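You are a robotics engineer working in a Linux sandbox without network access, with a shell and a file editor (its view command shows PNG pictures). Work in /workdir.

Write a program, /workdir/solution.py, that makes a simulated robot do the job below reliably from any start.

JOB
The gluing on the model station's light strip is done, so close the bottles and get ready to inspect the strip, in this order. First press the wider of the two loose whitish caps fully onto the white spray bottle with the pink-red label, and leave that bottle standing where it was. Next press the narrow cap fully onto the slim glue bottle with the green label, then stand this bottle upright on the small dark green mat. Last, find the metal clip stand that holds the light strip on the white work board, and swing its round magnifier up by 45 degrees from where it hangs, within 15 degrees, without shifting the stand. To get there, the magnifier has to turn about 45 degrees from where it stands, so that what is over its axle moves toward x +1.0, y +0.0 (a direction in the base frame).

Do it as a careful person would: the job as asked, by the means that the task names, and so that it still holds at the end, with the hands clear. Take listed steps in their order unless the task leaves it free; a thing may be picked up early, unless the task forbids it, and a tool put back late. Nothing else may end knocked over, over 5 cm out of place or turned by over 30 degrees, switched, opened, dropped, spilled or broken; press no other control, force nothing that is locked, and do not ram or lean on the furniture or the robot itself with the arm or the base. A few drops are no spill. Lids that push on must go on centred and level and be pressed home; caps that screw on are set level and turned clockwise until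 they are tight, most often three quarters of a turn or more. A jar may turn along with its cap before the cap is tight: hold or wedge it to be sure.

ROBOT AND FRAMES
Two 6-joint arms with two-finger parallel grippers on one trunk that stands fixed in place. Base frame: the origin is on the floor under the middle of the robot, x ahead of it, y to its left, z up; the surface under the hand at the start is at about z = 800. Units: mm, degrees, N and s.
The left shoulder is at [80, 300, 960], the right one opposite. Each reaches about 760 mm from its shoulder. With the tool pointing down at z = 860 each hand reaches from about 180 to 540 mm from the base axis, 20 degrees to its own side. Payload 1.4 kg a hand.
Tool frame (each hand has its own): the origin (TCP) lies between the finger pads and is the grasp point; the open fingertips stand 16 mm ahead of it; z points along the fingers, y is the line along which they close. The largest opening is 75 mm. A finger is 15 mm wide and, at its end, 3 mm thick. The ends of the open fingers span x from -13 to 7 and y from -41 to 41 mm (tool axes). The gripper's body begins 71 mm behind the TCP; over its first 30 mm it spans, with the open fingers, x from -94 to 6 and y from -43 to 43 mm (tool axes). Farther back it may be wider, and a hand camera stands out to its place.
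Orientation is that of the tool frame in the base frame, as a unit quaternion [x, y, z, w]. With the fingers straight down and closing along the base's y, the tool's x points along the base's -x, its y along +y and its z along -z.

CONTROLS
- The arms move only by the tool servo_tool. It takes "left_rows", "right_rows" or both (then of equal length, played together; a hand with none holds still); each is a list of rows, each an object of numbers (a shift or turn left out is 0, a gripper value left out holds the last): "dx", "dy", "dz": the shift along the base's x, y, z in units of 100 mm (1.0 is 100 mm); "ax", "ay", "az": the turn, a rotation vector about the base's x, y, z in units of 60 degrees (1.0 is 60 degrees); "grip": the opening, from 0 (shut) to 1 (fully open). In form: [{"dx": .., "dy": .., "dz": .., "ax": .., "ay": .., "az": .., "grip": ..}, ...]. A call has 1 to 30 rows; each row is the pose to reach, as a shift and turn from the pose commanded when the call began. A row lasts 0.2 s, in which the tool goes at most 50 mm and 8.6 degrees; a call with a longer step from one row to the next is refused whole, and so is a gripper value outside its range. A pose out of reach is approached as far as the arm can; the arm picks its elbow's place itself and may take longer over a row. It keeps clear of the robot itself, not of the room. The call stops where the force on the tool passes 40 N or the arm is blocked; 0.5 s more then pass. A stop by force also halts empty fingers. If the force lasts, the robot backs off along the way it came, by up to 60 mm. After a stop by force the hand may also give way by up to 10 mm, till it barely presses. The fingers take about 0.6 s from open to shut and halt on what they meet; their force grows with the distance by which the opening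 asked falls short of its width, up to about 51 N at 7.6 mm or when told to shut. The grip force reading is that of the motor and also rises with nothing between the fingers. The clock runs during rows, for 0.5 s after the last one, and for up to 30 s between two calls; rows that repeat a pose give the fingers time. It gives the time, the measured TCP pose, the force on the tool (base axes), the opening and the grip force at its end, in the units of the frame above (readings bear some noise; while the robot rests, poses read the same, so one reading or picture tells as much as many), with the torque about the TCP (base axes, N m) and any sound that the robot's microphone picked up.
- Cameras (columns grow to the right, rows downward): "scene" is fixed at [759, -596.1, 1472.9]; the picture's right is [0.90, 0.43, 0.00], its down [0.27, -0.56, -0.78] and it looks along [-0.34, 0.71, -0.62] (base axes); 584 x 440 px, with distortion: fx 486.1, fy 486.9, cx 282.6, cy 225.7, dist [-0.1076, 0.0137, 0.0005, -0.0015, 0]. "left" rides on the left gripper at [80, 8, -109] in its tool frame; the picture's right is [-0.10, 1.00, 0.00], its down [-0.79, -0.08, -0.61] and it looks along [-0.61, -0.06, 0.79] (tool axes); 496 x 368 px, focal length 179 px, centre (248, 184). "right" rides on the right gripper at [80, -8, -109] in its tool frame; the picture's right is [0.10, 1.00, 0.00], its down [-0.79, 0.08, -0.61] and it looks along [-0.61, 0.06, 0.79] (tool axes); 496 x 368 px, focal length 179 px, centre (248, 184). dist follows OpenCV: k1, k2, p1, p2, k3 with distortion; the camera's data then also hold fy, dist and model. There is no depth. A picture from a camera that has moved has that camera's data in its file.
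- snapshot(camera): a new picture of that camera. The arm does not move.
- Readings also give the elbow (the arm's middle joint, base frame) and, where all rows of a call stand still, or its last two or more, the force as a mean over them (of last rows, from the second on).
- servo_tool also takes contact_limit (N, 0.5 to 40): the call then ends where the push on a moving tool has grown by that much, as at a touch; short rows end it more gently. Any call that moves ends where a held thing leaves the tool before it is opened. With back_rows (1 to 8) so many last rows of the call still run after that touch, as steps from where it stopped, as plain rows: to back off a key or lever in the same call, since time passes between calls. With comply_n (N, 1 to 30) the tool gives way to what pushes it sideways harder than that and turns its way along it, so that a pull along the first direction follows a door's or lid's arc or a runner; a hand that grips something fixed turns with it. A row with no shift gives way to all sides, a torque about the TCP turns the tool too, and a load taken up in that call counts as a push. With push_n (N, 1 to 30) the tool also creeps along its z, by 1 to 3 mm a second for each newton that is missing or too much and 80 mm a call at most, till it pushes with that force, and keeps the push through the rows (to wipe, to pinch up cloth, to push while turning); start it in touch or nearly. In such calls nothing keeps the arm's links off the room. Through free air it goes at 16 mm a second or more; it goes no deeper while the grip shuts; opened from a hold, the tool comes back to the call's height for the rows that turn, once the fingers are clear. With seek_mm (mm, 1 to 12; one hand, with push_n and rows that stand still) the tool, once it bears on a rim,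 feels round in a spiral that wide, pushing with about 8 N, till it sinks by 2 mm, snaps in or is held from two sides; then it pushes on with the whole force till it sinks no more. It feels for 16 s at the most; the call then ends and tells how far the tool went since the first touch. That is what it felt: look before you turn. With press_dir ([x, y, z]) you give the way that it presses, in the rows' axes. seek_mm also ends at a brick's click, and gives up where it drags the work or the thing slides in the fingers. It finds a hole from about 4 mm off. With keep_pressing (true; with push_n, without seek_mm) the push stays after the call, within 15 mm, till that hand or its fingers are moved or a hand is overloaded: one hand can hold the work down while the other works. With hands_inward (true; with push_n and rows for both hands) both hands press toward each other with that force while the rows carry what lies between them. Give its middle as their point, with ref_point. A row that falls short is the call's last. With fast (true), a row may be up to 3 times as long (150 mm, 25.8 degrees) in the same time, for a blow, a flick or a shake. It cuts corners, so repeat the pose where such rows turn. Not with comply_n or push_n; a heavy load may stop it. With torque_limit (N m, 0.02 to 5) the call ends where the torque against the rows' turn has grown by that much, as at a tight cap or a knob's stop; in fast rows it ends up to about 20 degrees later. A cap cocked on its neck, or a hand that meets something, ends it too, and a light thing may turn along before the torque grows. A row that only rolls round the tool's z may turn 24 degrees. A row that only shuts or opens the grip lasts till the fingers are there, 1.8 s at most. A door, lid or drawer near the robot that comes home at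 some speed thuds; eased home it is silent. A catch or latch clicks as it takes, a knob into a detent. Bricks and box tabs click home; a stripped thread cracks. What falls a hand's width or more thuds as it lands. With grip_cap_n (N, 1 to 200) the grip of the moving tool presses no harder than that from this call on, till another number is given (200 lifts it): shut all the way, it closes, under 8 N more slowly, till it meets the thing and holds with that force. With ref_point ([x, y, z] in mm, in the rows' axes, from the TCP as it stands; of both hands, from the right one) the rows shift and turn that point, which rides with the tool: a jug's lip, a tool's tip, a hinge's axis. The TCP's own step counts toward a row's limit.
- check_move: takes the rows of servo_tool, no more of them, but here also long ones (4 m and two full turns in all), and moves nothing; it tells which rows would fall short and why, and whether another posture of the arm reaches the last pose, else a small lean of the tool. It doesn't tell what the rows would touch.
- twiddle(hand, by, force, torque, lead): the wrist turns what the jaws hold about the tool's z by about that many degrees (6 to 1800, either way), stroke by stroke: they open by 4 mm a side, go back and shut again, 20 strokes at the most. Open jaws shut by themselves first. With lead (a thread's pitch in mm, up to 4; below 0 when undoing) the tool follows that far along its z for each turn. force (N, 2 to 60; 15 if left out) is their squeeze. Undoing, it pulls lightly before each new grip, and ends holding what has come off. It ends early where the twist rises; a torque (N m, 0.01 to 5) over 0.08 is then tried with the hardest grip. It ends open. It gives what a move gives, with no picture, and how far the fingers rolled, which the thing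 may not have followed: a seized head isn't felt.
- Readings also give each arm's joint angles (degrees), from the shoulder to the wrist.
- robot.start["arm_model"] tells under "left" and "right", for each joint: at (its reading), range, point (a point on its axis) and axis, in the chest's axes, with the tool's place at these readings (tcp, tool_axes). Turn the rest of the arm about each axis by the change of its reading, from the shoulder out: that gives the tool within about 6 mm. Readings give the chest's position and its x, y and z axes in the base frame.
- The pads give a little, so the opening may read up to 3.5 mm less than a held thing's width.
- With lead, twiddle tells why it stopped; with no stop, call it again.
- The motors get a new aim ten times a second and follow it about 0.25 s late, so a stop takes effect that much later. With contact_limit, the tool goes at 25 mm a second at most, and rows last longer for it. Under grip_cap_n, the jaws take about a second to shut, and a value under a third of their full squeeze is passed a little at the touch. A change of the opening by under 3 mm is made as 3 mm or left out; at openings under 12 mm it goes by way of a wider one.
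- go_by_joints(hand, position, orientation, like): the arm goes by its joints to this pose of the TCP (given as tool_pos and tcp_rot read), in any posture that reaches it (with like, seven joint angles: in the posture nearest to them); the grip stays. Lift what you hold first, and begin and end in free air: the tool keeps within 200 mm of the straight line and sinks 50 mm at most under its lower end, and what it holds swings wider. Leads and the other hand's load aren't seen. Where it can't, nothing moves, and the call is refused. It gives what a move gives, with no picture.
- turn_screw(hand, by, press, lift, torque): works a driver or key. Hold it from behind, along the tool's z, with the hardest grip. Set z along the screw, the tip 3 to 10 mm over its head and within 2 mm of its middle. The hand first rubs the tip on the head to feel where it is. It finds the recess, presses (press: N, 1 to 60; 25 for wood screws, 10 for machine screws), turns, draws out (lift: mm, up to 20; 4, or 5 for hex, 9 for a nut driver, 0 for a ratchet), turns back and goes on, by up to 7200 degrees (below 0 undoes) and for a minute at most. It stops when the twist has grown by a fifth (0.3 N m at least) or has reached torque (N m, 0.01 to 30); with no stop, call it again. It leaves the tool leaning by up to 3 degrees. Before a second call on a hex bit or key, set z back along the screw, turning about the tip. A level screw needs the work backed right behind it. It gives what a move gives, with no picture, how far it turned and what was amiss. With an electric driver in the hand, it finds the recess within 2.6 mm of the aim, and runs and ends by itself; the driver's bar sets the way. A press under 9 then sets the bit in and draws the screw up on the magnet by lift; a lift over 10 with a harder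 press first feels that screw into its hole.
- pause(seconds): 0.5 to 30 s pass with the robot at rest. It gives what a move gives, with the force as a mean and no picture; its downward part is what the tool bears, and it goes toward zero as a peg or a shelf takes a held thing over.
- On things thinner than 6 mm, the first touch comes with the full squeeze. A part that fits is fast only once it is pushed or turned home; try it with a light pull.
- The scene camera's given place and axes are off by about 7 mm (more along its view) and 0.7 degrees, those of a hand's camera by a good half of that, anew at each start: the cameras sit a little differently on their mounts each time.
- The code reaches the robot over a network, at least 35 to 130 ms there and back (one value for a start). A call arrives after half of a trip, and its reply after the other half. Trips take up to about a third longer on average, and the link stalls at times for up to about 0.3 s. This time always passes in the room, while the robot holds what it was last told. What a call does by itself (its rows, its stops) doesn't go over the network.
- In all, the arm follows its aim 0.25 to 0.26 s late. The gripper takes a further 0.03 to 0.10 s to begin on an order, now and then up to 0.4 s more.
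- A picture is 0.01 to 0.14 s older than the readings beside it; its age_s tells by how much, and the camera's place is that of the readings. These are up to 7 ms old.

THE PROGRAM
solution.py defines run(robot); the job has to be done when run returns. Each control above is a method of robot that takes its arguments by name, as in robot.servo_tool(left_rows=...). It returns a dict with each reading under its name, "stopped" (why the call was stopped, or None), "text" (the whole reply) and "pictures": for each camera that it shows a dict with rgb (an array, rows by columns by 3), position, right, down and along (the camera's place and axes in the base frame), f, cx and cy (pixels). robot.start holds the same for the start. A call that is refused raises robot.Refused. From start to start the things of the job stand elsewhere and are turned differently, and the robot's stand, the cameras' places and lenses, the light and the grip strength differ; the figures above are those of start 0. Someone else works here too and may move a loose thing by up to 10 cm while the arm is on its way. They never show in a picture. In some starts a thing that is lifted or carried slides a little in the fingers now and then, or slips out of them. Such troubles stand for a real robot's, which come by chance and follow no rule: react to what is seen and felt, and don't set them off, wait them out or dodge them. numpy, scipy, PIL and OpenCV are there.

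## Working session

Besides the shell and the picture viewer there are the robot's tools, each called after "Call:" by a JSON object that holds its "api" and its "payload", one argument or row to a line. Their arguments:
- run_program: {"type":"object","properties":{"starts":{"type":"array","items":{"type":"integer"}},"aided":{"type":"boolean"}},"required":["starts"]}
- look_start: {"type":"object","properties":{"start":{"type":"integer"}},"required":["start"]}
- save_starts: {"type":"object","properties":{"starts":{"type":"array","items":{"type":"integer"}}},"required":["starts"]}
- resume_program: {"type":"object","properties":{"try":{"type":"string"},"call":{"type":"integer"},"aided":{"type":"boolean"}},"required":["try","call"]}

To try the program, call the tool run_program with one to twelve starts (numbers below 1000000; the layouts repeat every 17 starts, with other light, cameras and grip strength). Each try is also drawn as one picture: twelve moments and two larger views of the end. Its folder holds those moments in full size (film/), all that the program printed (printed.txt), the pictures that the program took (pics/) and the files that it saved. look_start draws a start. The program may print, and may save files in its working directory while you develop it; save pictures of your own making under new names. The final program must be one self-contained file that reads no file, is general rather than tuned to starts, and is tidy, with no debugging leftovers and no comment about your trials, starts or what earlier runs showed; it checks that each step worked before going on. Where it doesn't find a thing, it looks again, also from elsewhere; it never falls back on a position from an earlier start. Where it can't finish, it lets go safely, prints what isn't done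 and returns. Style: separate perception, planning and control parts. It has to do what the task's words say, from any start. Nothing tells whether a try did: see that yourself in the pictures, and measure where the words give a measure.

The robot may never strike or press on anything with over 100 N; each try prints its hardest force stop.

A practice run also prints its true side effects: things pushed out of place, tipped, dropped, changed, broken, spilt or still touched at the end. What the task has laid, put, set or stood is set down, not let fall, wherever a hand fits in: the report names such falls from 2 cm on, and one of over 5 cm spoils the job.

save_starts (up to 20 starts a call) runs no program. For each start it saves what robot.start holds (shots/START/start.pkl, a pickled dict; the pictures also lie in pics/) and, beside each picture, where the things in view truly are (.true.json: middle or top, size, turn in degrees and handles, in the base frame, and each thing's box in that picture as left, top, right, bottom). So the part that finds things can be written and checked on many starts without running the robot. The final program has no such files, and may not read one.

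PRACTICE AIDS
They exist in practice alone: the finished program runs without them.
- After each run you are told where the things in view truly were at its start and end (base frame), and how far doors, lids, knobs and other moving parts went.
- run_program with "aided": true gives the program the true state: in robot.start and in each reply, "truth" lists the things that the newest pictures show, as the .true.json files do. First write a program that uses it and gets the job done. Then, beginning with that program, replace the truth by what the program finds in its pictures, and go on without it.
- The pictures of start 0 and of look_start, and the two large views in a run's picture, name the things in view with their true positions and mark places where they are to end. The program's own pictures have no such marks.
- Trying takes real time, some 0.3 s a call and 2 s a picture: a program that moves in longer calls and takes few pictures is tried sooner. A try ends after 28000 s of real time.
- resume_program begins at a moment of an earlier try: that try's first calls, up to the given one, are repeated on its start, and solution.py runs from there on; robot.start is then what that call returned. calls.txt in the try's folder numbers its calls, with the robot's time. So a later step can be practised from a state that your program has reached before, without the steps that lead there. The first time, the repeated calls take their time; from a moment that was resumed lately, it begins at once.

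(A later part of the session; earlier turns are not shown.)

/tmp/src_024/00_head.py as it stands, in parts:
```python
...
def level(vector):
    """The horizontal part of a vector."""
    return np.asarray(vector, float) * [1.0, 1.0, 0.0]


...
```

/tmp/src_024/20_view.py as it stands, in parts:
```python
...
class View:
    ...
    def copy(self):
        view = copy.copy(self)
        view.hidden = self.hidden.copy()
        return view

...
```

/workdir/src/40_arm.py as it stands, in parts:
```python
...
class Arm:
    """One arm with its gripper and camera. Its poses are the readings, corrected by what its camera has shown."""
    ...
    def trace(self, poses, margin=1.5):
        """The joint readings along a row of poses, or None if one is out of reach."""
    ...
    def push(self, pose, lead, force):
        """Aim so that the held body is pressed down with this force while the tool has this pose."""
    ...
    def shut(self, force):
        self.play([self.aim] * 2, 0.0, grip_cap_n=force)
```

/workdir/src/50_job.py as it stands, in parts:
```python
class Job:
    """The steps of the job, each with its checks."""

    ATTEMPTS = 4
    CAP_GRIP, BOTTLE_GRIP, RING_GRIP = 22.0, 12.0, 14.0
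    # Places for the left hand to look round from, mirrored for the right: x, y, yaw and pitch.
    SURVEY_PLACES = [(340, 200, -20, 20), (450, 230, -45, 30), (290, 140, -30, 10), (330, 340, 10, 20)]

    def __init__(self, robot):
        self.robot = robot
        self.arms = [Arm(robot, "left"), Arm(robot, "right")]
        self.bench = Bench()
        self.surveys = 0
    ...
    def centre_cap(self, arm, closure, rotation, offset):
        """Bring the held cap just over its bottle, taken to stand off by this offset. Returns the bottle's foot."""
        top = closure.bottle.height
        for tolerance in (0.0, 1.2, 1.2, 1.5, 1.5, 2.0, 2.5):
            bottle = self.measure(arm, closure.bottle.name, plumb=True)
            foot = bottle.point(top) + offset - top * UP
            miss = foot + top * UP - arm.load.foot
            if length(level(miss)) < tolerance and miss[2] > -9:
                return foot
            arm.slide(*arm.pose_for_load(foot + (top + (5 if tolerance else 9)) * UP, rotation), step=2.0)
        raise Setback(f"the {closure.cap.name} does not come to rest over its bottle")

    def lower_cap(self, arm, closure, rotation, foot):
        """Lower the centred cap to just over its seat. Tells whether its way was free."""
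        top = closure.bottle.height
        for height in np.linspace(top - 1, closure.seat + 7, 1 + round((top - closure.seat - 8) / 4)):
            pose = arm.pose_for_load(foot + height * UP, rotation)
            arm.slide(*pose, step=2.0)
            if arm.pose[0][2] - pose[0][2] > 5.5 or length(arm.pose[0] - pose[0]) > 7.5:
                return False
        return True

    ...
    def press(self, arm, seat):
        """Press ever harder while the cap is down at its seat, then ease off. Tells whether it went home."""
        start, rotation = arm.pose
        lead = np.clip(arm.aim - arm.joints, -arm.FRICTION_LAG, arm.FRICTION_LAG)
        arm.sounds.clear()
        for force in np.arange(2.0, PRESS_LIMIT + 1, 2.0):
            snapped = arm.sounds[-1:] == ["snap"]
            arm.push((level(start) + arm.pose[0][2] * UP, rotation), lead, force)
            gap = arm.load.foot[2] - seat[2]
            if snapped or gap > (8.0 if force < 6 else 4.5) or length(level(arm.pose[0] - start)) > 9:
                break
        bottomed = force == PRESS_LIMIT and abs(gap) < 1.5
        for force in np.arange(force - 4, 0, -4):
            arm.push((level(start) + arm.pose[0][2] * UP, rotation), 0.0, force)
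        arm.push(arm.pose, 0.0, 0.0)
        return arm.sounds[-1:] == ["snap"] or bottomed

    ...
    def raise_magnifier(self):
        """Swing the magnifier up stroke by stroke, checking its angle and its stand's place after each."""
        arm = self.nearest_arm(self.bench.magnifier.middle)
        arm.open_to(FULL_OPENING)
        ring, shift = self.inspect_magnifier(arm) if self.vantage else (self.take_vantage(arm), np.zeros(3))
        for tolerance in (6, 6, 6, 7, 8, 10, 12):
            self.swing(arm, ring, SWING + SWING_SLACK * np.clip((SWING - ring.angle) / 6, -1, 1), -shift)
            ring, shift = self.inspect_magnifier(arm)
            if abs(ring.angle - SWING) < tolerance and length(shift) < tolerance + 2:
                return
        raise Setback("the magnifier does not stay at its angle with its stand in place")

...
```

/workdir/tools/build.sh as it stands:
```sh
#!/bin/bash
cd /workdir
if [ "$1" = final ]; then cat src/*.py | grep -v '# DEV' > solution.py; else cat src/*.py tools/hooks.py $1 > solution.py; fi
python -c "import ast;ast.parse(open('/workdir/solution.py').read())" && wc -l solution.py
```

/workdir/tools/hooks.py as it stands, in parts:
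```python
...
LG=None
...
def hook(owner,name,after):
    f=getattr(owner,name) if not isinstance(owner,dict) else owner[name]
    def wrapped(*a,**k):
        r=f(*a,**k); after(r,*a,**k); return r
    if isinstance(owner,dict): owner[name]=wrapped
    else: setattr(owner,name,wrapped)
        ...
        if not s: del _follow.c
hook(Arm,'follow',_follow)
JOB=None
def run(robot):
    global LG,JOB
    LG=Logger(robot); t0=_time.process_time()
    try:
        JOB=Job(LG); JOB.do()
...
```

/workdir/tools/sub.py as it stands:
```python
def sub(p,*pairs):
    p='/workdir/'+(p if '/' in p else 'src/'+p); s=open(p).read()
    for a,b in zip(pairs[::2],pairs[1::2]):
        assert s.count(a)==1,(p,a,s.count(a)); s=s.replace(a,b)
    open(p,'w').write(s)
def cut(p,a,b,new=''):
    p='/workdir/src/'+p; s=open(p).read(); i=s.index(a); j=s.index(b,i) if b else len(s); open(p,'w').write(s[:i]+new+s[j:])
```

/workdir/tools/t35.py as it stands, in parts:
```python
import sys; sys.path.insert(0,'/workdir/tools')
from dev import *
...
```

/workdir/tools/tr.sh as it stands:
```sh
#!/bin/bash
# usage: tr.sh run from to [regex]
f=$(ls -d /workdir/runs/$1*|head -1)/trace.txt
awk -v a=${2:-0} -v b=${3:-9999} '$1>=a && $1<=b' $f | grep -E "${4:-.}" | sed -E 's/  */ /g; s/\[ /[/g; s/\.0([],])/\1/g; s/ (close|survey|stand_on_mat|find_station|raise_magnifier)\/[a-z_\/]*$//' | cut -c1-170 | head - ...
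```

```bash
cd /workdir && bash tools/tr.sh 026_start47 35 50 'slide|fit ' 30; echo; bash tools/tr.sh 026_start47 98 150 'slide|push|PRESS|!!|LEDGE' 60
```

```text
36 fit spray bottle [397.1 65.8 798.1] err [5.1 0.8 -1.9] moved [2.2 -0.7 -0.6] tilt 0.1 q 0.82 seen 1.00 d 179
37 slide right miss [0.4 -0.6 -3.8] wide cap [397.7 65.1 925.7] w 19.60 ([394, 66, 939], 1)
38 fit spray bottle [397.4 66.5 798.5] err [5.4 1.5 -1.5] moved [0.2 0.6 0.4] tilt 0.2 q 0.75 seen 0.94 d 170
39 slide right miss [-0.5 -0.9 -3.6] wide cap [396.5 65.1 922.2] w 19.60 ([393, 66, 935], 1)
40 fit spray bottle [396.8 66.7 799. ] err [4.8 1.7 -1. ] moved [-0.4 0.4 0.5] tilt 0.2 q 0.75 seen 0.90 d 169
41 slide right miss [-1.2 -0.3 -1.8] wide cap [396. 66.7 924.6] w 19.60 ([393, 66, 938], 1)
42 fit spray bottle [395.9 67.4 797.9] err [3.9 2.4 -2.1] moved [-1.1 0.6 -1.1] tilt 0.6 q 0.77 seen 0.92 d 170
43 slide right miss [-0.7 -1.5 -1. ] wide cap [396.1 67.5 924.6] w 19.60 ([393, 66, 938], 1)
44 fit spray bottle [396.3 68.5 798. ] err [4.3 3.5 -2. ] moved [-0.1 0.3 -0.2] tilt 0.4 q 0.77 seen 0.92 d 170
45 slide right miss [-0.9 -1.1 -1.3] wide cap [395.8 68.4 924.2] w 19.60 ([393, 67, 938], 1)
46 fit spray bottle [395.5 68.3 799.2] err [3.5 3.3 -0.8] moved [-1. -0.8 1.1] tilt 1.0 q 0.75 seen 0.93 d 167
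47 slide right miss [0. -0.8 -5. ] wide cap [393.7 64.3 921.2] w 19.60 ([391, 64, 935], 1)
48 fit spray bottle [395.4 67.2 798.7] err [3.4 2.2 -1.3] moved [0.7 0.5 -0. ] tilt 0.3 q 0.74 seen 0.89 d 171
49 slide right miss [-0.4 -0.8 -0.4] wide cap [394.5 65.7 925.6] w 19.60 ([392, 66, 939], 1)
50 slide right miss [0.2 -0.9 -4.4] wide cap [394.6 64.7 932.7] w 19.60 ([392, 65, 946], 1)

99 slide left miss [0. 0.3 0.2] wide cap [383.1 59.8 921.2] w 20.70 ([392, 65, 934], 1)
100 slide left miss [0.5 -0.5 2. ] wide cap [383.7 58.9 918.9] w 20.70 ([393, 65, 932], 1)
101 slide left miss [0.5 0.7 -1. ] wide cap [383.7 60.2 911.8] w 20.70 ([393, 65, 925], 1)
102 slide left miss [-1.2 -0.9 -0.5] wide cap [381.8 58.4 908.3] w 20.70 ([391, 64, 922], 2)
103 slide left miss [0.7 0.9 -0.7] wide cap [383.9 60.4 903.9] w 20.70 ([392, 65, 917], 1)
104 push 2.00 at [-2.8 0.9 2.5] w 20.70 F [-1.7 1.2 1.8] ([391, 66, 914], 1) ([392, 65, 852], 1)
105 push 4.00 at [-1.4 0.8 1.9] w 20.70 F [0.5 -0.5 6.1] ([392, 65, 913], 1) ([392, 65, 852], 0)
106 push 6.00 at [-1.5 0.7 1.1] w 20.70 F [-1.2 0.4 7.8] ([392, 65, 913], 1) ([392, 65, 852], 0)
107 push 8.00 at [-1.7 0.3 0.6] w 20.70 F [-2. 1.3 10. ] ([392, 65, 913], 1) ([392, 65, 852], 0)
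108 push 10.00 at [-2. 0.4 0.2] w 20.70 F [-2.1 1.3 11.4] ([392, 65, 913], 1) ([392, 65, 852], 0)
109 push 12.00 at [-2.3 -0.1 -0.3] w 20.70 F [-2. 1.2 13.7] ([392, 65, 913], 1) ([392, 65, 852], 0)
110 push 14.00 at [-2.8 -0.3 -0.8] w 20.70 F [-0.1 -0.1 16.4] ([392, 65, 913], 1) ([392, 65, 852], 0)
111 push 16.00 at [-3.7 -0.5 -2.3] w 20.70 F [-0.9 0.5 17.9] ([393, 65, 913], 0) ([392, 65, 852], 0)
112 push 18.00 at [-5. 0. -7.6] w 20.10 F [-1.6 0.9 18. ] ([392, 65, 914], 1) ([392, 65, 852], 0)
113 push 20.00 at [-6.8 -0.5 -10.9] w 20.10 F [-1.3 0.9 21.9] ([392, 65, 914], 1) ([392, 65, 852], 0)
114 push 22.00 at [-8.1 -0.3 -14.1] w 20.10 F [-2.4 0.9 23.8] ([392, 65, 914], 1) ([392, 65, 852], 0)
115 push 24.00 at [-7.8 -1.3 -15. ] w 20.10 F [-3. 2.3 26.7] ([392, 65, 914], 1) ([393, 65, 852], 0)
116 push 26.00 at [-8. -1.6 -15.4] w 20.10 F [-2.8 2.5 28.8] ([393, 65, 914], 1) ([393, 64, 852], 0)
117 push 28.00 at [-8.1 -1.5 -15.8] w 20.10 F [-2.7 2. 30.3] ([393, 64, 914], 1) ([393, 64, 852], 0)
118 push 30.00 at [-8.3 -1.8 -16.1] w 20.10 F [-3.9 2.7 32.6] ([393, 64, 914], 1) ([393, 64, 852], 0)
119 push 26.00 at [-7.2 -1.2 -15.1] w 20.10 F [-2.8 2.2 27.3] ([393, 64, 914], 1) ([393, 64, 852], 0)
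120 push 22.00 at [-6.3 -1. -14.1] w 20.10 F [-0.9 0.9 23.6] ([393, 64, 914], 1) ([393, 64, 852], 0)
121 push 18.00 at [-3.1 -0.7 -8.4] w 20.10 F [-2.4 1.3 20.8] ([393, 64, 914], 1) ([394, 64, 852], 0)
122 push 14.00 at [-1.7 -0.5 -6.4] w 20.10 F [-1.1 0.7 14.8] ([393, 64, 914], 1) ([394, 64, 852], 0)
123 push 10.00 at [-0.5 -0.3 -5.4] w 20.10 F [-0.5 0.2 10.8] ([394, 64, 914], 1) ([394, 64, 852], 0)
124 push 6.00 at [-0.1 0.4 -4.7] w 20.10 F [-2.4 1.8 5.7] ([393, 64, 914], 1) ([394, 64, 852], 0)
125 push 2.00 at [0.9 0.8 -3.5] w 20.10 F [-1.6 1.5 2.1] ([394, 64, 914], 1) ([394, 64, 852], 0)
126 push 0.00 at [1.4 1.2 -3. ] w 20.10 F [0.5 -0.1 0.4] ([394, 64, 915], 1) ([394, 64, 852], 0)
126 PRESS wide cap False [] [2.1 -0.1 -3. ]
126 LEDGE [0. 0. 0.] [2.1 -0.1 95. ]
127 slide left miss [0. -0.2 -2.4] wide cap [383.1 59.3 906.1] w 20.10 ([393, 65, 926], 0)
128 slide left miss [0.1 -0.3 -0.3] wide cap [383.3 59.2 904.3] w 20.10 ([393, 64, 924], 1)
129 push 2.00 at [-4.4 -0.3 2.6] w 20.10 F [0.9 -0.3 0.3] ([389, 67, 920], 1) ([392, 65, 853], 2)
130 push 4.00 at [-3.7 -0.3 0.6] w 20.10 F [1.8 -1.4 3.8] ([390, 66, 918], 1) ([393, 65, 852], 2)
131 push 6.00 at [-2.7 -0.4 -0.7] w 20.10 F [1.1 -0.4 5.6] ([391, 65, 918], 1) ([393, 64, 852], 1)
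132 push 8.00 at [-4.4 -0.5 -4.3] w 20.10 F [0.2 0.3 6.3] ([390, 66, 915], 1) ([391, 65, 852], 1)
133 push 10.00 at [-2.9 -0.9 -5.1] w 20.10 F [1.7 -0.4 10.2] ([392, 65, 914], 1) ([392, 65, 852], 0)
134 push 12.00 at [-3.4 -1. -5.7] w 20.10 F [-0.3 0.8 11.7] ([391, 65, 914], 1) ([392, 65, 852], 0)
135 push 14.00 at [-4. -1.1 -6.2] w 20.10 F [-1.3 1.4 13.3] ([391, 65, 914], 1) ([392, 65, 852], 0)
136 push 16.00 at [-4.5 -0.6 -6.6] w 20.10 F [1.1 -0.8 16.3] ([391, 65, 914], 1) ([392, 65, 852], 0)
137 push 18.00 at [-5.5 -1. -7.2] w 20.10 F [-0.5 0.4 17.6] ([391, 65, 914], 1) ([392, 65, 852], 0)
138 push 20.00 at [-5.8 -0.9 -8.2] w 20.10 F [-0.7 0.2 19.6] ([392, 65, 914], 1) ([392, 65, 852], 0)
139 push 22.00 at [-7.7 -0.9 -10.5] w 20.10 F [0. 0.2 21.8] ([392, 65, 914], 1) ([392, 65, 852], 0)
140 push 24.00 at [-8.5 -1.4 -13.9] w 20.10 F [0.5 -0.2 23.9] ([392, 65, 914], 1) ([392, 65, 852], 0)
141 push 26.00 at [-8.6 -1.7 -14.8] w 20.10 F [1.1 -0.6 27.6] ([392, 65, 914], 1) ([392, 65, 852], 0)
142 push 28.00 at [-9. -1.6 -15.3] w 20.10 F [-2.2 1.3 28.1] ([392, 65, 914], 1) ([392, 65, 852], 0)
143 push 30.00 at [-9. -1.5 -15.6] w 20.10 F [-1.6 1.3 30.3] ([392, 65, 914], 1) ([392, 65, 852], 0)
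144 push 26.00 at [-8.2 -1.1 -15.1] w 20.10 F [-4.2 2.8 26.8] ([392, 65, 914], 1) ([393, 64, 852], 0)
145 push 22.00 at [-7.4 -1.1 -14.1] w 20.10 F [-2.6 1.4 23.6] ([392, 65, 914], 1) ([393, 64, 852], 0)
146 push 18.00 at [-3.8 -0.5 -8.5] w 20.10 F [-2.7 1.8 20.6] ([393, 64, 914], 1) ([393, 64, 852], 0)
147 push 14.00 at [-2.6 -1. -6.6] w 20.10 F [-2.4 2.1 14.5] ([393, 64, 914], 1) ([393, 64, 852], 0)
148 push 10.00 at [-1.5 -0.5 -5.5] w 20.10 F [-1.8 1. 9.4] ([393, 65, 914], 1) ([393, 64, 852], 0)
149 push 6.00 at [-0.9 -0.5 -4.5] w 20.10 F [-3.1 2.8 4.7] ([393, 65, 914], 0) ([393, 64, 852], 0)
150 push 2.00 at [-0.3 0.1 -3.3] w 20.10 F [-1.6 1.4 1.7] ([393, 64, 914], 0) ([393, 64, 852], 0)
```

```bash
cd /workdir && bash tools/tr.sh 026_start47 150 600 'PRESS|!!|LOWER|PRINT|plan|shut' 60; bash tools/tr.sh 026_start47 484 600 'ALIGN' 60
```

```text
151 PRESS wide cap False [] [0.8 -0.9 -2.8]
176 PRESS wide cap False [] [2. -1.4 -2.8]
201 PRESS wide cap False [] [3.2 -1.3 -3. ]
226 PRESS wide cap False [] [3.1 -1.3 -2.9]
234 LOWER wide cap False
243 LOWER wide cap True
264 PRESS wide cap False [] [-0.4 0.3 3.3]
268 PRESS wide cap False [] [3.7 -2.1 10.1]
275 PRESS wide cap False [] [-0.1 0.1 6.3]
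282 PRESS wide cap False [] [1.9 0.6 6.3]
301 PRESS wide cap False [] [-1. 0.3 2.2]
309 LOWER wide cap False
320 LOWER wide cap True
343 PRESS wide cap False [] [2.5 -0.5 2. ]
347 PRESS wide cap False [] [-0.9 1.4 8.5]
372 PRESS wide cap False [] [0.8 1.2 2.9]
389 PRESS wide cap False [] [-0.4 2.7 6.1]
393 PRESS wide cap False [] [1.7 -1.1 10.5]
410 LOWER wide cap True
433 PRESS wide cap False [] [1.5 -0.9 1.7]
449 PRESS wide cap False [] [-1.8 3.6 4.2]
453 PRESS wide cap False [] [1.1 1.2 10.6]
472 PRESS wide cap False [] [0.3 2.6 2.2]
476 PRESS wide cap False [] [2.2 -0.5 10.9]
483 LOWER wide cap False
484 PRINT While trying to cap the spray bottle: the wide cap does not go down on its bottle.
511 plan capping right 30
515 plan capping right 30
523 shut right w 20.90 f 17.90
536 LOWER wide cap True
545 !! close/fit_cap/seat_cap/press/push heard snap stopped None
551 PRESS wide cap True ['snap'] [-0.3 0.1 -2.9]
554 plan capping left 30
559 plan capping left 30
567 shut left w 9.20 f 29.20
582 LOWER narrow cap True
586 !! close/fit_cap/seat_cap/press/push heard snap stopped None
590 PRESS narrow cap True ['snap'] [0.2 0.3 -1.2]
593 plan carry 3.66 left 45
593 plan carry 3.66 left 45
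529 ALIGN wide cap est-true [-1.3 -0.8 2.2] est [0.7 0.6 18.7] held [6.7 -0.1 21.9]
531 ALIGN wide cap est-true [-0.9 -0.6 1.3] est [-0.1 0.5 4.8] held [6.7 -0.1 21.9]
573 ALIGN narrow cap est-true [0.1 0.2 -1.5] est [2.6 0.4 18.2] held [8.3 -0.1 22.9]
575 ALIGN narrow cap est-true [0.2 -0.4 -1.5] est [0.9 1.5 8.2] held [8.3 -0.1 22.9]
577 ALIGN narrow cap est-true [0. 0. -0.9] est [1.2 0. 5.8] held [8.3 -0.1 22.9]
579 ALIGN narrow cap est-true [0.9 -0. -0.2] est [0.7 -0.2 5.5] held [8.3 -0.1 22.9]
```

```bash
cd /workdir && bash tools/tr.sh 026_start47 535 551 'slide|push|PRESS|!!' 60; for d in runs/02[346]*; do echo -n "$(basename $d) "; grep -E 'shut|heard snap' -A1 $d/trace.txt | grep -E 'shut|push [0-9]' | sed -E 's/  */ /g; s/\[ /[/g' | awk '/shut/{if($5<22)printf " grip %s",$7} /push [0-9]/{printf " snap@%d", $3}'; echo; done
```

```text
535 slide right miss [-1.8 2. 1.5] wide cap [397.7 62.7 910.2] w 20.90 ([397, 63, 923], 0)
536 slide right miss [1.5 1.1 0.1] wide cap [401.2 61.9 904.7] w 20.90 ([398, 63, 918], 1)
537 push 2.00 at [0.7 -0.1 6. ] w 20.90 F [2.2 2.9 4.7] ([398, 63, 918], 0) ([396, 62, 852], 1)
538 push 4.00 at [-2.3 -0.5 1.2] w 20.90 F [-2.3 -2.1 2.6] ([396, 62, 913], 0) ([396, 62, 852], 0)
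539 push 6.00 at [-2.2 -0.4 0.6] w 20.90 F [0.8 1.6 7.7] ([396, 62, 913], 0) ([396, 62, 852], 0)
540 push 8.00 at [-1.9 -0.2 0.1] w 20.70 F [1.4 2.5 10.3] ([396, 62, 913], 0) ([396, 62, 852], 0)
541 push 10.00 at [-1.6 -0.3 -0.5] w 20.70 F [1.1 2.4 12.6] ([397, 62, 913], 0) ([396, 62, 852], 0)
542 push 12.00 at [-2.2 -0.4 -1.1] w 20.70 F [-1.2 -0.8 12.4] ([397, 62, 913], 1) ([396, 62, 852], 0)
543 push 14.00 at [-2.5 -0.6 -1.9] w 20.70 F [-0.4 0.3 16. ] ([397, 62, 913], 1) ([396, 62, 852], 0)
544 push 16.00 at [-3.1 -0.7 -2.8] w 20.70 F [-0.4 0.4 17.6] ([397, 62, 913], 1) ([396, 62, 852], 0)
545 !! close/fit_cap/seat_cap/press/push heard snap stopped None
545 push 18.00 at [-4.8 -1.2 -7.5] w 21.10 F [-0.7 -0.2 18. ] ([397, 62, 912], 1) ([396, 62, 852], 0)
546 push 20.00 at [-5.8 -1.5 -9.6] w 21.10 F [-1.7 -1.2 20.4] ([397, 62, 912], 1) ([397, 62, 852], 0)
547 push 16.00 at [-3.8 -0.2 -7.1] w 21.10 F [-0.6 -0.3 17.8] ([397, 62, 912], 1) ([397, 62, 852], 0)
548 push 12.00 at [-2.5 -0.1 -6.3] w 21.10 F [-3. -3.7 11.2] ([397, 62, 912], 1) ([397, 62, 852], 0)
549 push 8.00 at [-1.6 0. -5.2] w 21.10 F [-2.1 -2. 7.6] ([397, 62, 912], 1) ([397, 62, 852], 0)
550 push 4.00 at [-1.1 -0.1 -4.2] w 21.10 F [-2.6 -2.8 3.7] ([397, 62, 912], 1) ([397, 62, 852], 0)
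551 push 0.00 at [-0.7 0. -2.9] w 21.10 F [-2. -2.6 0. ] ([397, 62, 912], 0) ([397, 62, 852], 0)
551 PRESS wide cap True ['snap'] [-0.3 0.1 -2.9]
023_start19  grip 19.60 snap@14 grip 29.50 snap@8
023_start20  grip 19.50 snap@12 grip 28.30 snap@10
023_start23  grip 17.50 snap@12 grip 26.60 snap@8
023_start24  grip 19.90 snap@14 grip 31.40 snap@6
023_start26  grip 19.20 snap@12 grip 28.90 snap@8
023_start27  grip 20.30 grip 20.60 grip 20.40 grip 20.10
023_start29  grip 18.90 snap@14 grip 33.00 snap@10
023_start30  grip 19.10 snap@6 grip 26.50 snap@12
023_start31  grip 19.80 snap@16 grip 29.60 snap@6
023_start32  grip 17.90 snap@20 grip 28.20 snap@12
023_start33  grip 18.80 snap@6 grip 28.20 snap@10
023_start35  grip 17.50 snap@20 grip 25.90 snap@10
024_start20  grip 19.60 snap@12 grip 28.00 snap@10
024_start23  grip 17.50 snap@10 grip 32.00 snap@10
024_start24  grip 19.90 snap@14 grip 33.40 snap@8
024_start27  grip 19.80 snap@20 grip 32.50 snap@10
024_start33  grip 19.80 snap@12 grip 27.20 snap@8
024_start36  grip 18.40 snap@12 grip 30.60 snap@14
024_start38  grip 20.40 snap@16 grip 26.10 snap@8
024_start41  grip 18.90 snap@12 grip 34.00 snap@6
024_start43  grip 19.50 snap@20
024_start44  grip 19.90 snap@10 grip 29.60 snap@12
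026_start20  grip 19.40 snap@12 grip 22.50 snap@8
026_start38  grip 18.40 snap@14 grip 26.90 snap@8
026_start41  grip 18.00 snap@12 grip 33.70 snap@10
026_start43  grip 19.50 snap@20 grip 27.30 snap@10
026_start46  grip 20.00 snap@16 grip 28.10 snap@6
026_start47  grip 19.10 grip 19.20 grip 17.90 snap@18 grip 29.20 snap@8
026_start48  grip 20.50 snap@18 grip 22.80 snap@10
026_start49  grip 17.80 snap@16 grip 29.90 snap@10
026_start53  grip 18.90 snap@12 grip 28.20 snap@8
026_start61  grip 19.50 snap@20 grip 33.50 snap@10
```

```bash
cd /workdir && cat > /tmp/p11.py <<'EOF'
import sys; sys.path.insert(0,'/workdir/tools')
from sub import sub,cut
sub('50_job.py','CAP_GRIP, BOTTLE_GRIP, RING_GRIP = 22.0, 12.0, 14.0','CAP_GRIP, PRESS_GRIP, BOTTLE_GRIP, RING_GRIP = 22.0, 38.0, 12.0, 14.0',
'''            snapped = arm.sounds[-1:] == ["snap"]
            arm.push((level(start)''','''            snapped = arm.sounds[-1:] == ["snap"]
            if force == 12 and not snapped:
                arm.shut(self.PRESS_GRIP)
            arm.push((level(start)''',
'for tolerance in (0.0, 1.2, 1.2, 1.5, 1.5, 2.0, 2.5):','for tolerance in (0.0, 1.3, 1.3, 1.5, 1.5, 2.0, 2.5, 3.0, 3.5):',
'and miss[2] > -9:','and miss[2] > -11:',
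'(top + (5 if tolerance else 9))','(top + (7 if tolerance else 10))',
'for tolerance in (6, 6, 6, 7, 8, 10, 12):','for tolerance in (6, 6, 6, 6, 7, 7, 8, 9, 10, 12):',
'np.linspace(top - 1, closure.seat + 7, 1 + round((top - closure.seat - 8) / 4))','np.linspace(top + 2, closure.seat + 7, 1 + round((top - closure.seat - 5) / 4))',
)
sub('tools/hooks.py',"hook(Arm,'follow',_follow)","""hook(Arm,'follow',_follow)
_f0=Arm.follow
def _f1(a,poses,**k):
    j0,a0=a.joints.copy(),a.aim.copy(); path=a.trace(poses,margin=0.5); r=_f0(a,poses,**k)
    LG.ev.append(('follow',len(LG.log)-1,LG.log[-1][0],a.name,j0,a0,np.array(path),a.aim.copy(),a.joints.copy(),a.held and a.held.name,r)); return r
Arm.follow=_f1""")
EOF
python /tmp/p11.py && cat > tools/e12.py <<'EOF'

Job.PRESS_GRIP=200.0
EOF
bash tools/build.sh tools/e12.py
```

```text
1809 solution.py
```

Call:
{"api": "run_program", "payload": {
  "starts": [47,32],
  "aided": true
}}

```text
start 47: the program ran to its end; ended at 285 s after 183 calls; force stops 0; side effects: none; picture: runs/027_start47/film.png
truly, at the start (base frame, mm): glue activator bottle middle [392.0, 65.0, 852.0], turned 84.0 degrees; instant glue bottle middle [451.0, 268.0, 847.0], turned -167.0 degrees; small craft mat middle [604.0, -22.0, 803.0], turned -90.0 degrees; magnifier middle [619.0, 135.0, 856.0], turned to -0.2 degrees (shut -5.0, open 95.0); glue cap middle [440.0, 230.0, 811.0], turned -90.0 degrees; spray cap middle [450.0, -110.0, 814.0], turned -90.0 degrees; activator spray button middle [392.0, 65.0, 915.0], slid to -0.0 (shut 0.0, open 5.0); notched model roof middle [620.0, 400.0, 810.0], turned -84.0 degrees; spare-clamp wing nut middle [689.0, 219.0, 863.0], turned to -0.0 degrees (shut -180.0, open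 90.0); magnifier wing nut middle [675.0, 131.0, 886.0], turned to 0.0 degrees (shut -180.0, open 90.0); model entrance steps middle [580.0, 560.0, 806.0], turned -86.0 degrees; stand cross bar middle [700.0, 147.0, 876.0], turned to -0.0 degrees (shut -60.0, open 60.0); helping-hands stand middle [700.0, 136.0, 851.0], turned -91.0 degrees; pliers handle middle [694.0, -114.0, 828.0], turned to 34.0 degrees (shut 0.0, open 50.0); green circuit board middle [675.0, 502.0, 801.0], turned -98.0 degrees; model wall panel middle [460.0, -650.0, 801.0], turned -90.0 degrees
truly, at the end (base frame, mm): glue activator bottle middle [391.0, 64.0, 852.0], turned 84.0 degrees; instant glue bottle middle [606.0, -23.0, 851.0], turned 166.0 degrees; small craft mat middle [604.0, -22.0, 803.0], turned -90.0 degrees; magnifier middle [617.0, 130.0, 914.0], turned to 47.2 degrees (shut -5.0, open 95.0); model wall panel middle [460.0, -650.0, 801.0], turned -90.0 degrees; spray cap middle [391.0, 64.0, 912.0], turned -65.0 degrees; notched model roof middle [620.0, 400.0, 810.0], turned -84.0 degrees; model entrance steps middle [580.0, 560.0, 806.0], turned -86.0 degrees; sponge middle [340.0, -730.0, 816.0]; green circuit board middle [675.0, 502.0, 801.0], turned -98.0 degrees; spare clamp pin middle [669.0, 217.0, 851.0], turned to -0.0 degrees (shut -50.0, open 50.0); spare-clamp wing nut middle [679.0, 218.0, 863.0], turned to 0.0 degrees (shut -180.0, open 90.0); top bench cabinet drawer middle [510.0, -600.0, 671.0], slid to 0.0 (shut 0.0, open 455.0)
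truly, parts that move: magnifier turns from -5 (shut) to 95 (open) degrees: -0.2 at the start, -0.2 to 47.2 on the way, 47.2 at the end; activator spray button slides from 0 (shut) to 5 (open) mm: -0 at the start, -0 to -0 on the way, -0 at the end; spare-clamp wing nut turns from -180 (shut) to 90 (open) degrees: -0 at the start, -0 to -0 on the way, 0 at the end; magnifier wing nut turns from -180 (shut) to 90 (open) degrees: 0 at the start, 0 to 0 on the way, 0 at the end; stand cross bar turns from -60 (shut) to 60 (open) degrees: -0 at the start, -0.1 to -0 on the way, -0 at the end; pliers handle turns from 0 (shut) to 50 (open) degrees: 34 at the start, 34 to 34 on the way, 34 at the end; clip wing nut turns from -180 (shut) to 90 (open) degrees: 0 at the start, 0 to 0 on the way, 0 at the end; clip arm turns from -60 (shut) to 60 (open) degrees: -0 at the start, -0.1 to -0 on the way, -0.1 at the end
182 All done.

start 32: the program ran to its end; ended at 351 s after 229 calls; force stops 0; side effects: none; picture: runs/027_start32/film.png
truly, at the start (base frame, mm): glue activator bottle middle [403.0, -72.0, 852.0], turned 143.0 degrees; instant glue bottle middle [483.0, 129.0, 847.0], turned -21.0 degrees; small craft mat middle [654.0, -72.0, 803.0], turned -90.0 degrees; magnifier middle [669.0, 85.0, 856.0], turned to -0.2 degrees (shut -5.0, open 95.0); glue cap middle [490.0, 180.0, 811.0], turned -90.0 degrees; spray cap middle [500.0, -160.0, 814.0], turned -90.0 degrees; activator spray button middle [403.0, -72.0, 915.0], slid to -0.0 (shut 0.0, open 5.0); notched model roof middle [670.0, 350.0, 810.0], turned -84.0 degrees; model entrance steps middle [630.0, 510.0, 806.0], turned -86.0 degrees; spare clamp pin middle [729.0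, 169.0, 851.0], turned to -0.0 degrees (shut -50.0, open 50.0); spare-clamp wing nut middle [739.0, 169.0, 863.0], turned to -0.0 degrees (shut -180.0, open 90.0); pliers handle middle [744.0, -164.0, 828.0], turned to 34.0 degrees (shut 0.0, open 50.0); magnifier wing nut middle [725.0, 81.0, 886.0], turned to 0.0 degrees (shut -180.0, open 90.0); long-nose pliers middle [782.0, -171.0, 828.0], turned 63.0 degrees; stand cross bar middle [750.0, 97.0, 876.0], turned to -0.0 degrees (shut -60.0, open 60.0); helping-hands stand middle [750.0, 86.0, 851.0], turned -91.0 degrees
truly, at the end (base frame, mm): glue activator bottle middle [406.0, -70.0, 852.0], turned 142.0 degrees; instant glue bottle middle [663.0, -75.0, 851.0], turned -47.0 degrees; small craft mat middle [654.0, -72.0, 803.0], turned -90.0 degrees; magnifier middle [670.0, 78.0, 911.0], turned to 44.2 degrees (shut -5.0, open 95.0); spray cap middle [406.0, -70.0, 912.0], turned -76.0 degrees; model wall panel middle [510.0, -700.0, 801.0], turned -90.0 degrees; sponge middle [390.0, -780.0, 816.0]
truly, parts that move: magnifier turns from -5 (shut) to 95 (open) degrees: -0.2 at the start, -0.2 to 44.2 on the way, 44.2 at the end; activator spray button slides from 0 (shut) to 5 (open) mm: -0 at the start, -0 to -0 on the way, -0 at the end; spare clamp pin turns from -50 (shut) to 50 (open) degrees: -0 at the start, -0 to -0 on the way, -0 at the end; spare-clamp wing nut turns from -180 (shut) to 90 (open) degrees: -0 at the start, -0 to -0 on the way, 0 at the end; pliers handle turns from 0 (shut) to 50 (open) degrees: 34 at the start, 34 to 34 on the way, 34 at the end; magnifier wing nut turns from -180 (shut) to 90 (open) degrees: 0 at the start, 0 to 0 on the way, 0 at the end; stand cross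 bar turns from -60 (shut) to 60 (open) degrees: -0 at the start, -0.2 to -0 on the way, -0.2 at the end; bar wing nut turns from -180 (shut) to 90 (open) degrees: -0 at the start, -0 to -0 on the way, -0 at the end
21 While trying to cap the spray bottle: the wide cap is not where it was seen.
228 All done.
```

```bash
cd /workdir && for s in 47 32; do bash tools/tr.sh 027_start$s 0 100 'push|PRESS|!!|shut' 26; done; bash tools/tr.sh 027_start32 0 22 'located|fit |go |PRINT' 40; grep -E 'STAND|STROKE|^[0-9]+ swing' runs/027_start47/trace.txt
```

```text
30 shut right w 19.60 f 18.70
49 push 2.00 at [-0.3 1.3 6.3] w 19.60 F [0.8 0.4 3.1] ([392, 66, 918], 1) ([392, 65, 852], 0)
50 push 4.00 at [-0.3 1.1 5.9] w 19.60 F [1.8 1.5 4.8] ([392, 66, 918], 1) ([392, 65, 852], 0)
51 push 6.00 at [-1.3 0.4 5.4] w 19.60 F [-0.9 -1.2 4.6] ([392, 66, 918], 1) ([392, 65, 852], 0)
52 push 2.00 at [-0.4 0.9 6.4] w 19.60 F [-1.3 -1.5 1.6] ([392, 66, 918], 1) ([392, 65, 852], 0)
53 push 0.00 at [-0.1 0.3 6.6] w 19.60 F [0.7 0.9 0.3] ([392, 66, 918], 1) ([392, 65, 852], 0)
53 PRESS wide cap False [] [-0. 0.4 6.6]
56 push 2.00 at [-0.6 1.1 6.5] w 19.60 F [2.3 2.7 3. ] ([391, 66, 918], 1) ([392, 65, 852], 0)
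57 push 4.00 at [-1. 1.1 5.7] w 19.60 F [-0.8 -1.3 3.5] ([391, 66, 918], 1) ([392, 65, 852], 0)
58 push 6.00 at [-1. 1.3 5.3] w 19.60 F [2.1 2.1 7.7] ([392, 66, 918], 1) ([392, 65, 852], 0)
59 push 2.00 at [0.2 1.2 6.4] w 19.60 F [-0.1 -0.6 2.9] ([392, 66, 918], 1) ([392, 65, 852], 0)
60 push 0.00 at [1.1 0.7 7.2] w 19.60 F [0.5 0.4 0.3] ([392, 67, 918], 1) ([392, 65, 852], 0)
60 PRESS wide cap False [] [0.8 1.9 6.9]
63 push 2.00 at [-1.8 0.7 6.4] w 19.60 F [3.5 3.2 3.1] ([391, 65, 918], 1) ([392, 65, 852], 0)
64 push 4.00 at [-2. 0.5 5.7] w 19.60 F [1.8 1.8 4.2] ([391, 65, 918], 1) ([392, 65, 852], 0)
65 push 6.00 at [-2. 0.4 5.3] w 19.60 F [2.9 2.7 6.4] ([391, 65, 918], 1) ([392, 65, 852], 0)
66 !! close/fit_cap/seat_cap/press/push heard snap stopped None
66 push 8.00 at [-5.9 0.5 0.1] w 19.60 F [-1. -1.3 4.2] ([389, 62, 913], 0) ([390, 63, 852], 2)
67 push 10.00 at [-3.3 0.4 -1.1] w 19.60 F [1.2 1.3 9.6] ([391, 64, 912], 0) ([391, 64, 852], 0)
68 push 6.00 at [-2.7 0.2 -0.5] w 19.60 F [-0.7 -0.6 5.7] ([391, 64, 912], 0) ([391, 64, 852], 0)
69 push 2.00 at [-2.3 0.6 0.3] w 19.60 F [-3.1 -3.6 0.7] ([391, 64, 912], 0) ([391, 64, 852], 0)
70 push 0.00 at [-1.9 0. 1.1] w 19.60 F [0.8 0.9 0.7] ([391, 64, 912], 0) ([391, 64, 852], 0)
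70 PRESS wide cap True ['snap'] [-0.2 -0.2 0.3]
86 shut left w 9.20 f 24.30
99 push 2.00 at [-7.5 0.4 0.5] w 9.20 F [-1.9 0.2 1.2] ([444, 268, 890], 0) ([446, 268, 848], 5)
100 push 4.00 at [-3.8 0.6 -0.9] w 9.20 F [-0.8 0.2 4.6] ([447, 268, 889], 1) ([449, 268, 848], 2)
43 shut right w 19.90 f 17.70
66 push 2.00 at [-0.5 0.1 6.7] w 19.50 F [-0.1 -0.2 3.7] ([404, -72, 918], 1) ([403, -72, 852], 0)
67 push 4.00 at [-0.7 0. 6.3] w 19.50 F [1.1 0.3 6.9] ([404, -72, 918], 1) ([403, -72, 852], 0)
68 push 6.00 at [-0.8 -0.6 5.7] w 19.50 F [-0.2 -0.2 8.8] ([404, -72, 918], 1) ([403, -72, 852], 0)
69 push 2.00 at [-3.1 -1.4 3.1] w 19.50 F [0.4 0.6 0.9] ([402, -73, 914], 1) ([402, -72, 852], 1)
70 push 0.00 at [-2.7 -1.5 3.4] w 19.50 F [-1. 0. -0.7] ([402, -73, 914], 1) ([403, -72, 852], 1)
70 PRESS wide cap False [] [-1.5 -3. 3.4]
73 push 2.00 at [3.9 -1.1 3.3] w 19.50 F [-0.3 0.3 4.3] ([407, -69, 914], 1) ([405, -71, 853], 3)
74 push 4.00 at [2.1 -1.7 2.3] w 19.50 F [0.2 0.3 6.2] ([406, -70, 914], 0) ([405, -71, 852], 1)
75 push 6.00 at [0.4 -1.5 1.4] w 19.50 F [-0.2 0.1 7.9] ([405, -71, 913], 1) ([404, -71, 852], 1)
76 push 8.00 at [0. -1. 0.8] w 19.50 F [-0.8 -0.4 9.9] ([405, -71, 913], 1) ([404, -71, 852], 0)
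77 push 10.00 at [-0.7 -1.3 -0. ] w 19.50 F [-1.8 -0.8 11.8] ([405, -71, 913], 1) ([404, -71, 852], 0)
78 shut right w 19.50 f 54.70
79 push 12.00 at [-0.6 -1.4 -0.5] w 19.50 F [-2.4 -0.7 13.9] ([405, -71, 913], 0) ([404, -71, 852], 0)
80 push 14.00 at [-0.5 -1.2 -0.9] w 19.50 F [-1.6 -0.4 16.4] ([405, -71, 913], 0) ([404, -71, 852], 0)
81 push 16.00 at [-0.7 -1.2 -1.6] w 19.50 F [-1.3 -0.6 19.4] ([405, -71, 913], 1) ([405, -71, 852], 0)
82 push 18.00 at [-1.7 -0.1 -2.5] w 19.50 F [-1.6 -1.4 20.5] ([406, -71, 913], 1) ([405, -71, 852], 0)
83 !! close/fit_cap/seat_cap/press/push heard snap stopped None
83 push 20.00 at [-4.2 -0.9 -5.6] w 19.50 F [-0.7 -0. 22.4] ([405, -71, 912], 1) ([405, -71, 852], 0)
84 push 22.00 at [-5.1 -1.2 -10. ] w 19.50 F [-0.6 0.1 24.8] ([405, -71, 912], 0) ([405, -71, 852], 0)
85 push 18.00 at [-1.7 -1.2 -4.3] w 19.50 F [-2.7 -1.5 22.1] ([405, -71, 912], 1) ([405, -71, 852], 0)
86 push 14.00 at [-0.2 -1.7 -2.2] w 19.50 F [-3.6 -1.8 15.4] ([406, -71, 912], 0) ([405, -71, 852], 0)
87 push 10.00 at [0.9 -0.6 -0.9] w 19.50 F [-1.2 -0.5 12.2] ([406, -71, 912], 0) ([406, -71, 852], 0)
88 push 6.00 at [1.3 -1.1 0.2] w 19.50 F [-1.9 -0.9 7.2] ([406, -71, 912], 0) ([406, -71, 852], 0)
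89 push 2.00 at [2. -0.8 1.2] w 19.50 F [-0.4 0.1 3.7] ([406, -71, 912], 0) ([406, -71, 852], 0)
90 push 0.00 at [2.3 -0.6 1.8] w 19.50 F [1.9 1. 1.2] ([406, -71, 912], 0) ([406, -71, 852], 0)
3 go left [310. 400. 1000.] yaw 20 pitch 20 miss [1.4 0.9 2.1] rows 7 t 5.70
4 go right [310. -400. 1000.] yaw -20 pitch 20 miss [0.5 -1.6 0. ] rows 7 t 7.70
7 go left [340. 200. 990.] yaw -20 pitch 20 miss [-0.7 -0.1 -2.8] rows 10 t 12.00
8 fit spray bottle [410.9 -69.1 791.6] err [7.9 2.9 -8.4] moved [6.8 -10.8 -8.4] tilt 1.3 q 0.82 seen 1.00 d 356
8 fit glue bottle [482. 137.1 801.2] err [-1. 8.1 1.2] moved [3.6 0. 1.2] tilt 3.1 q 0.84 seen 1.00 d 340
10 go right [340. -200. 990.] yaw 20 pitch 20 miss [1.8 -0.2 -0.7] rows 10 t 17.80
11 fit spray bottle [415.5 -48. 790.9] err [12.5 24. -9.1] moved [4.3 5.7 -9.1] tilt 5.0 q 0.65 seen 0.75 d 324
11 fit glue bottle [498.9 151.8 811.6] err [15.9 22.8 11.6] moved [-12.3 -15. 11.6] tilt 1.4 q 0.62 seen 1.00 d 450
12 go left [310. 400. 1000.] yaw 20 pitch 20 miss [-0.2 0.2 -1.7] rows 10 t 22.60
13 go right [310. -400. 1000.] yaw -20 pitch 20 miss [-0.3 0.6 -2.3] rows 10 t 25.20
13 located spray bottle [400.8 -65.3 800. ] err [-2.2 6.7 0. ] support 0.84
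13 located glue bottle [550. 206.2 800. ] err [67. 77.2 0. ] support 0.24
13 located wide cap [536.8 103.9 800. ] err [36.8 263.9 0. ] support 0.40
13 located narrow cap [487.7 182.4 800. ] err [-2.3 2.4 -0. ] support 1.05
14 go left [570.1 112.5 980. ] yaw -20 pitch 55 miss [-0.9 -0.7 -2. ] rows 16 t 38.20
16 go left [564.5 161.7 980. ] yaw -40 pitch 55 miss [0.1 -0.1 0.7] rows 5 t 40.10
18 go left [366.7 -28.8 965. ] yaw -47 pitch 30 miss [-0.2 1. -0.3] rows 12 t 45.10
19 fit spray bottle [405.7 -69.6 797.6] err [2.7 2.4 -2.4] moved [2.1 -1.6 -2.4] tilt 0.7 q 0.76 seen 1.00 d 230
19 fit wide cap [569.9 155. 770.4] err [69.9 315. -29.6] moved [40.9 10.2 -29.6] tilt 0.9 q 0.32 seen 0.45 d 194
19 fit wide cap [656.4 65. 795.6] err [156.4 225. -4.4] moved [10.6 0.2 -4.4] tilt 0.7 q 0.32 seen 1.00 d 299
19 fit wide cap [651.4 96.7 798.8] err [151.4 256.7 -1.2] moved [5.1 0.7 -1.2] tilt 0.2 q 0.18 seen 1.00 d 273
20 go left [490.5 123. 965. ] yaw -22 pitch 30 miss [-2.1 2.1 -2.4] rows 10 t 48.30
21 fit spray bottle [407.7 -76.4 795.3] err [4.7 -4.4 -4.7] moved [0.2 -6.8 -4.7] tilt 1.2 q 0.73 seen 0.98 d 192
21 fit glue bottle [478.4 131. 799.8] err [-4.6 2. -0.2] moved [0.5 0.1 -0.2] tilt 0.4 q 0.88 seen 1.00 d 171
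21 fit narrow cap [480. 181.8 807.6] err [-10. 1.8 7.6] moved [-3.9 -0.6 7.6] tilt 0.6 q 0.87 seen 1.00 d 162
21 PRINT While trying to cap the spray bottle: the wide cap is not where it was seen.
22 go left [310. 400. 1000.] yaw 20 pitch 20 miss [-0.4 -0.5 0.6] rows 14 t 52.30
152 STROKE 0.00 48.00 to 29.54 drag [-0. -0. -0.] slack 126.97
164 STAND [ 0. -1.  0.] 0.98 true [-3. -1.  0.]
164 swing 28.00 0.75 true 28.30
172 STROKE 28.00 48.00 to 48.00 drag [-0.  1. -0.] slack 100.96
182 STAND [-3. -1.  0.] 0.82 true [-6. -1.  0.]
182 swing 44.00 0.68 true 47.20
```

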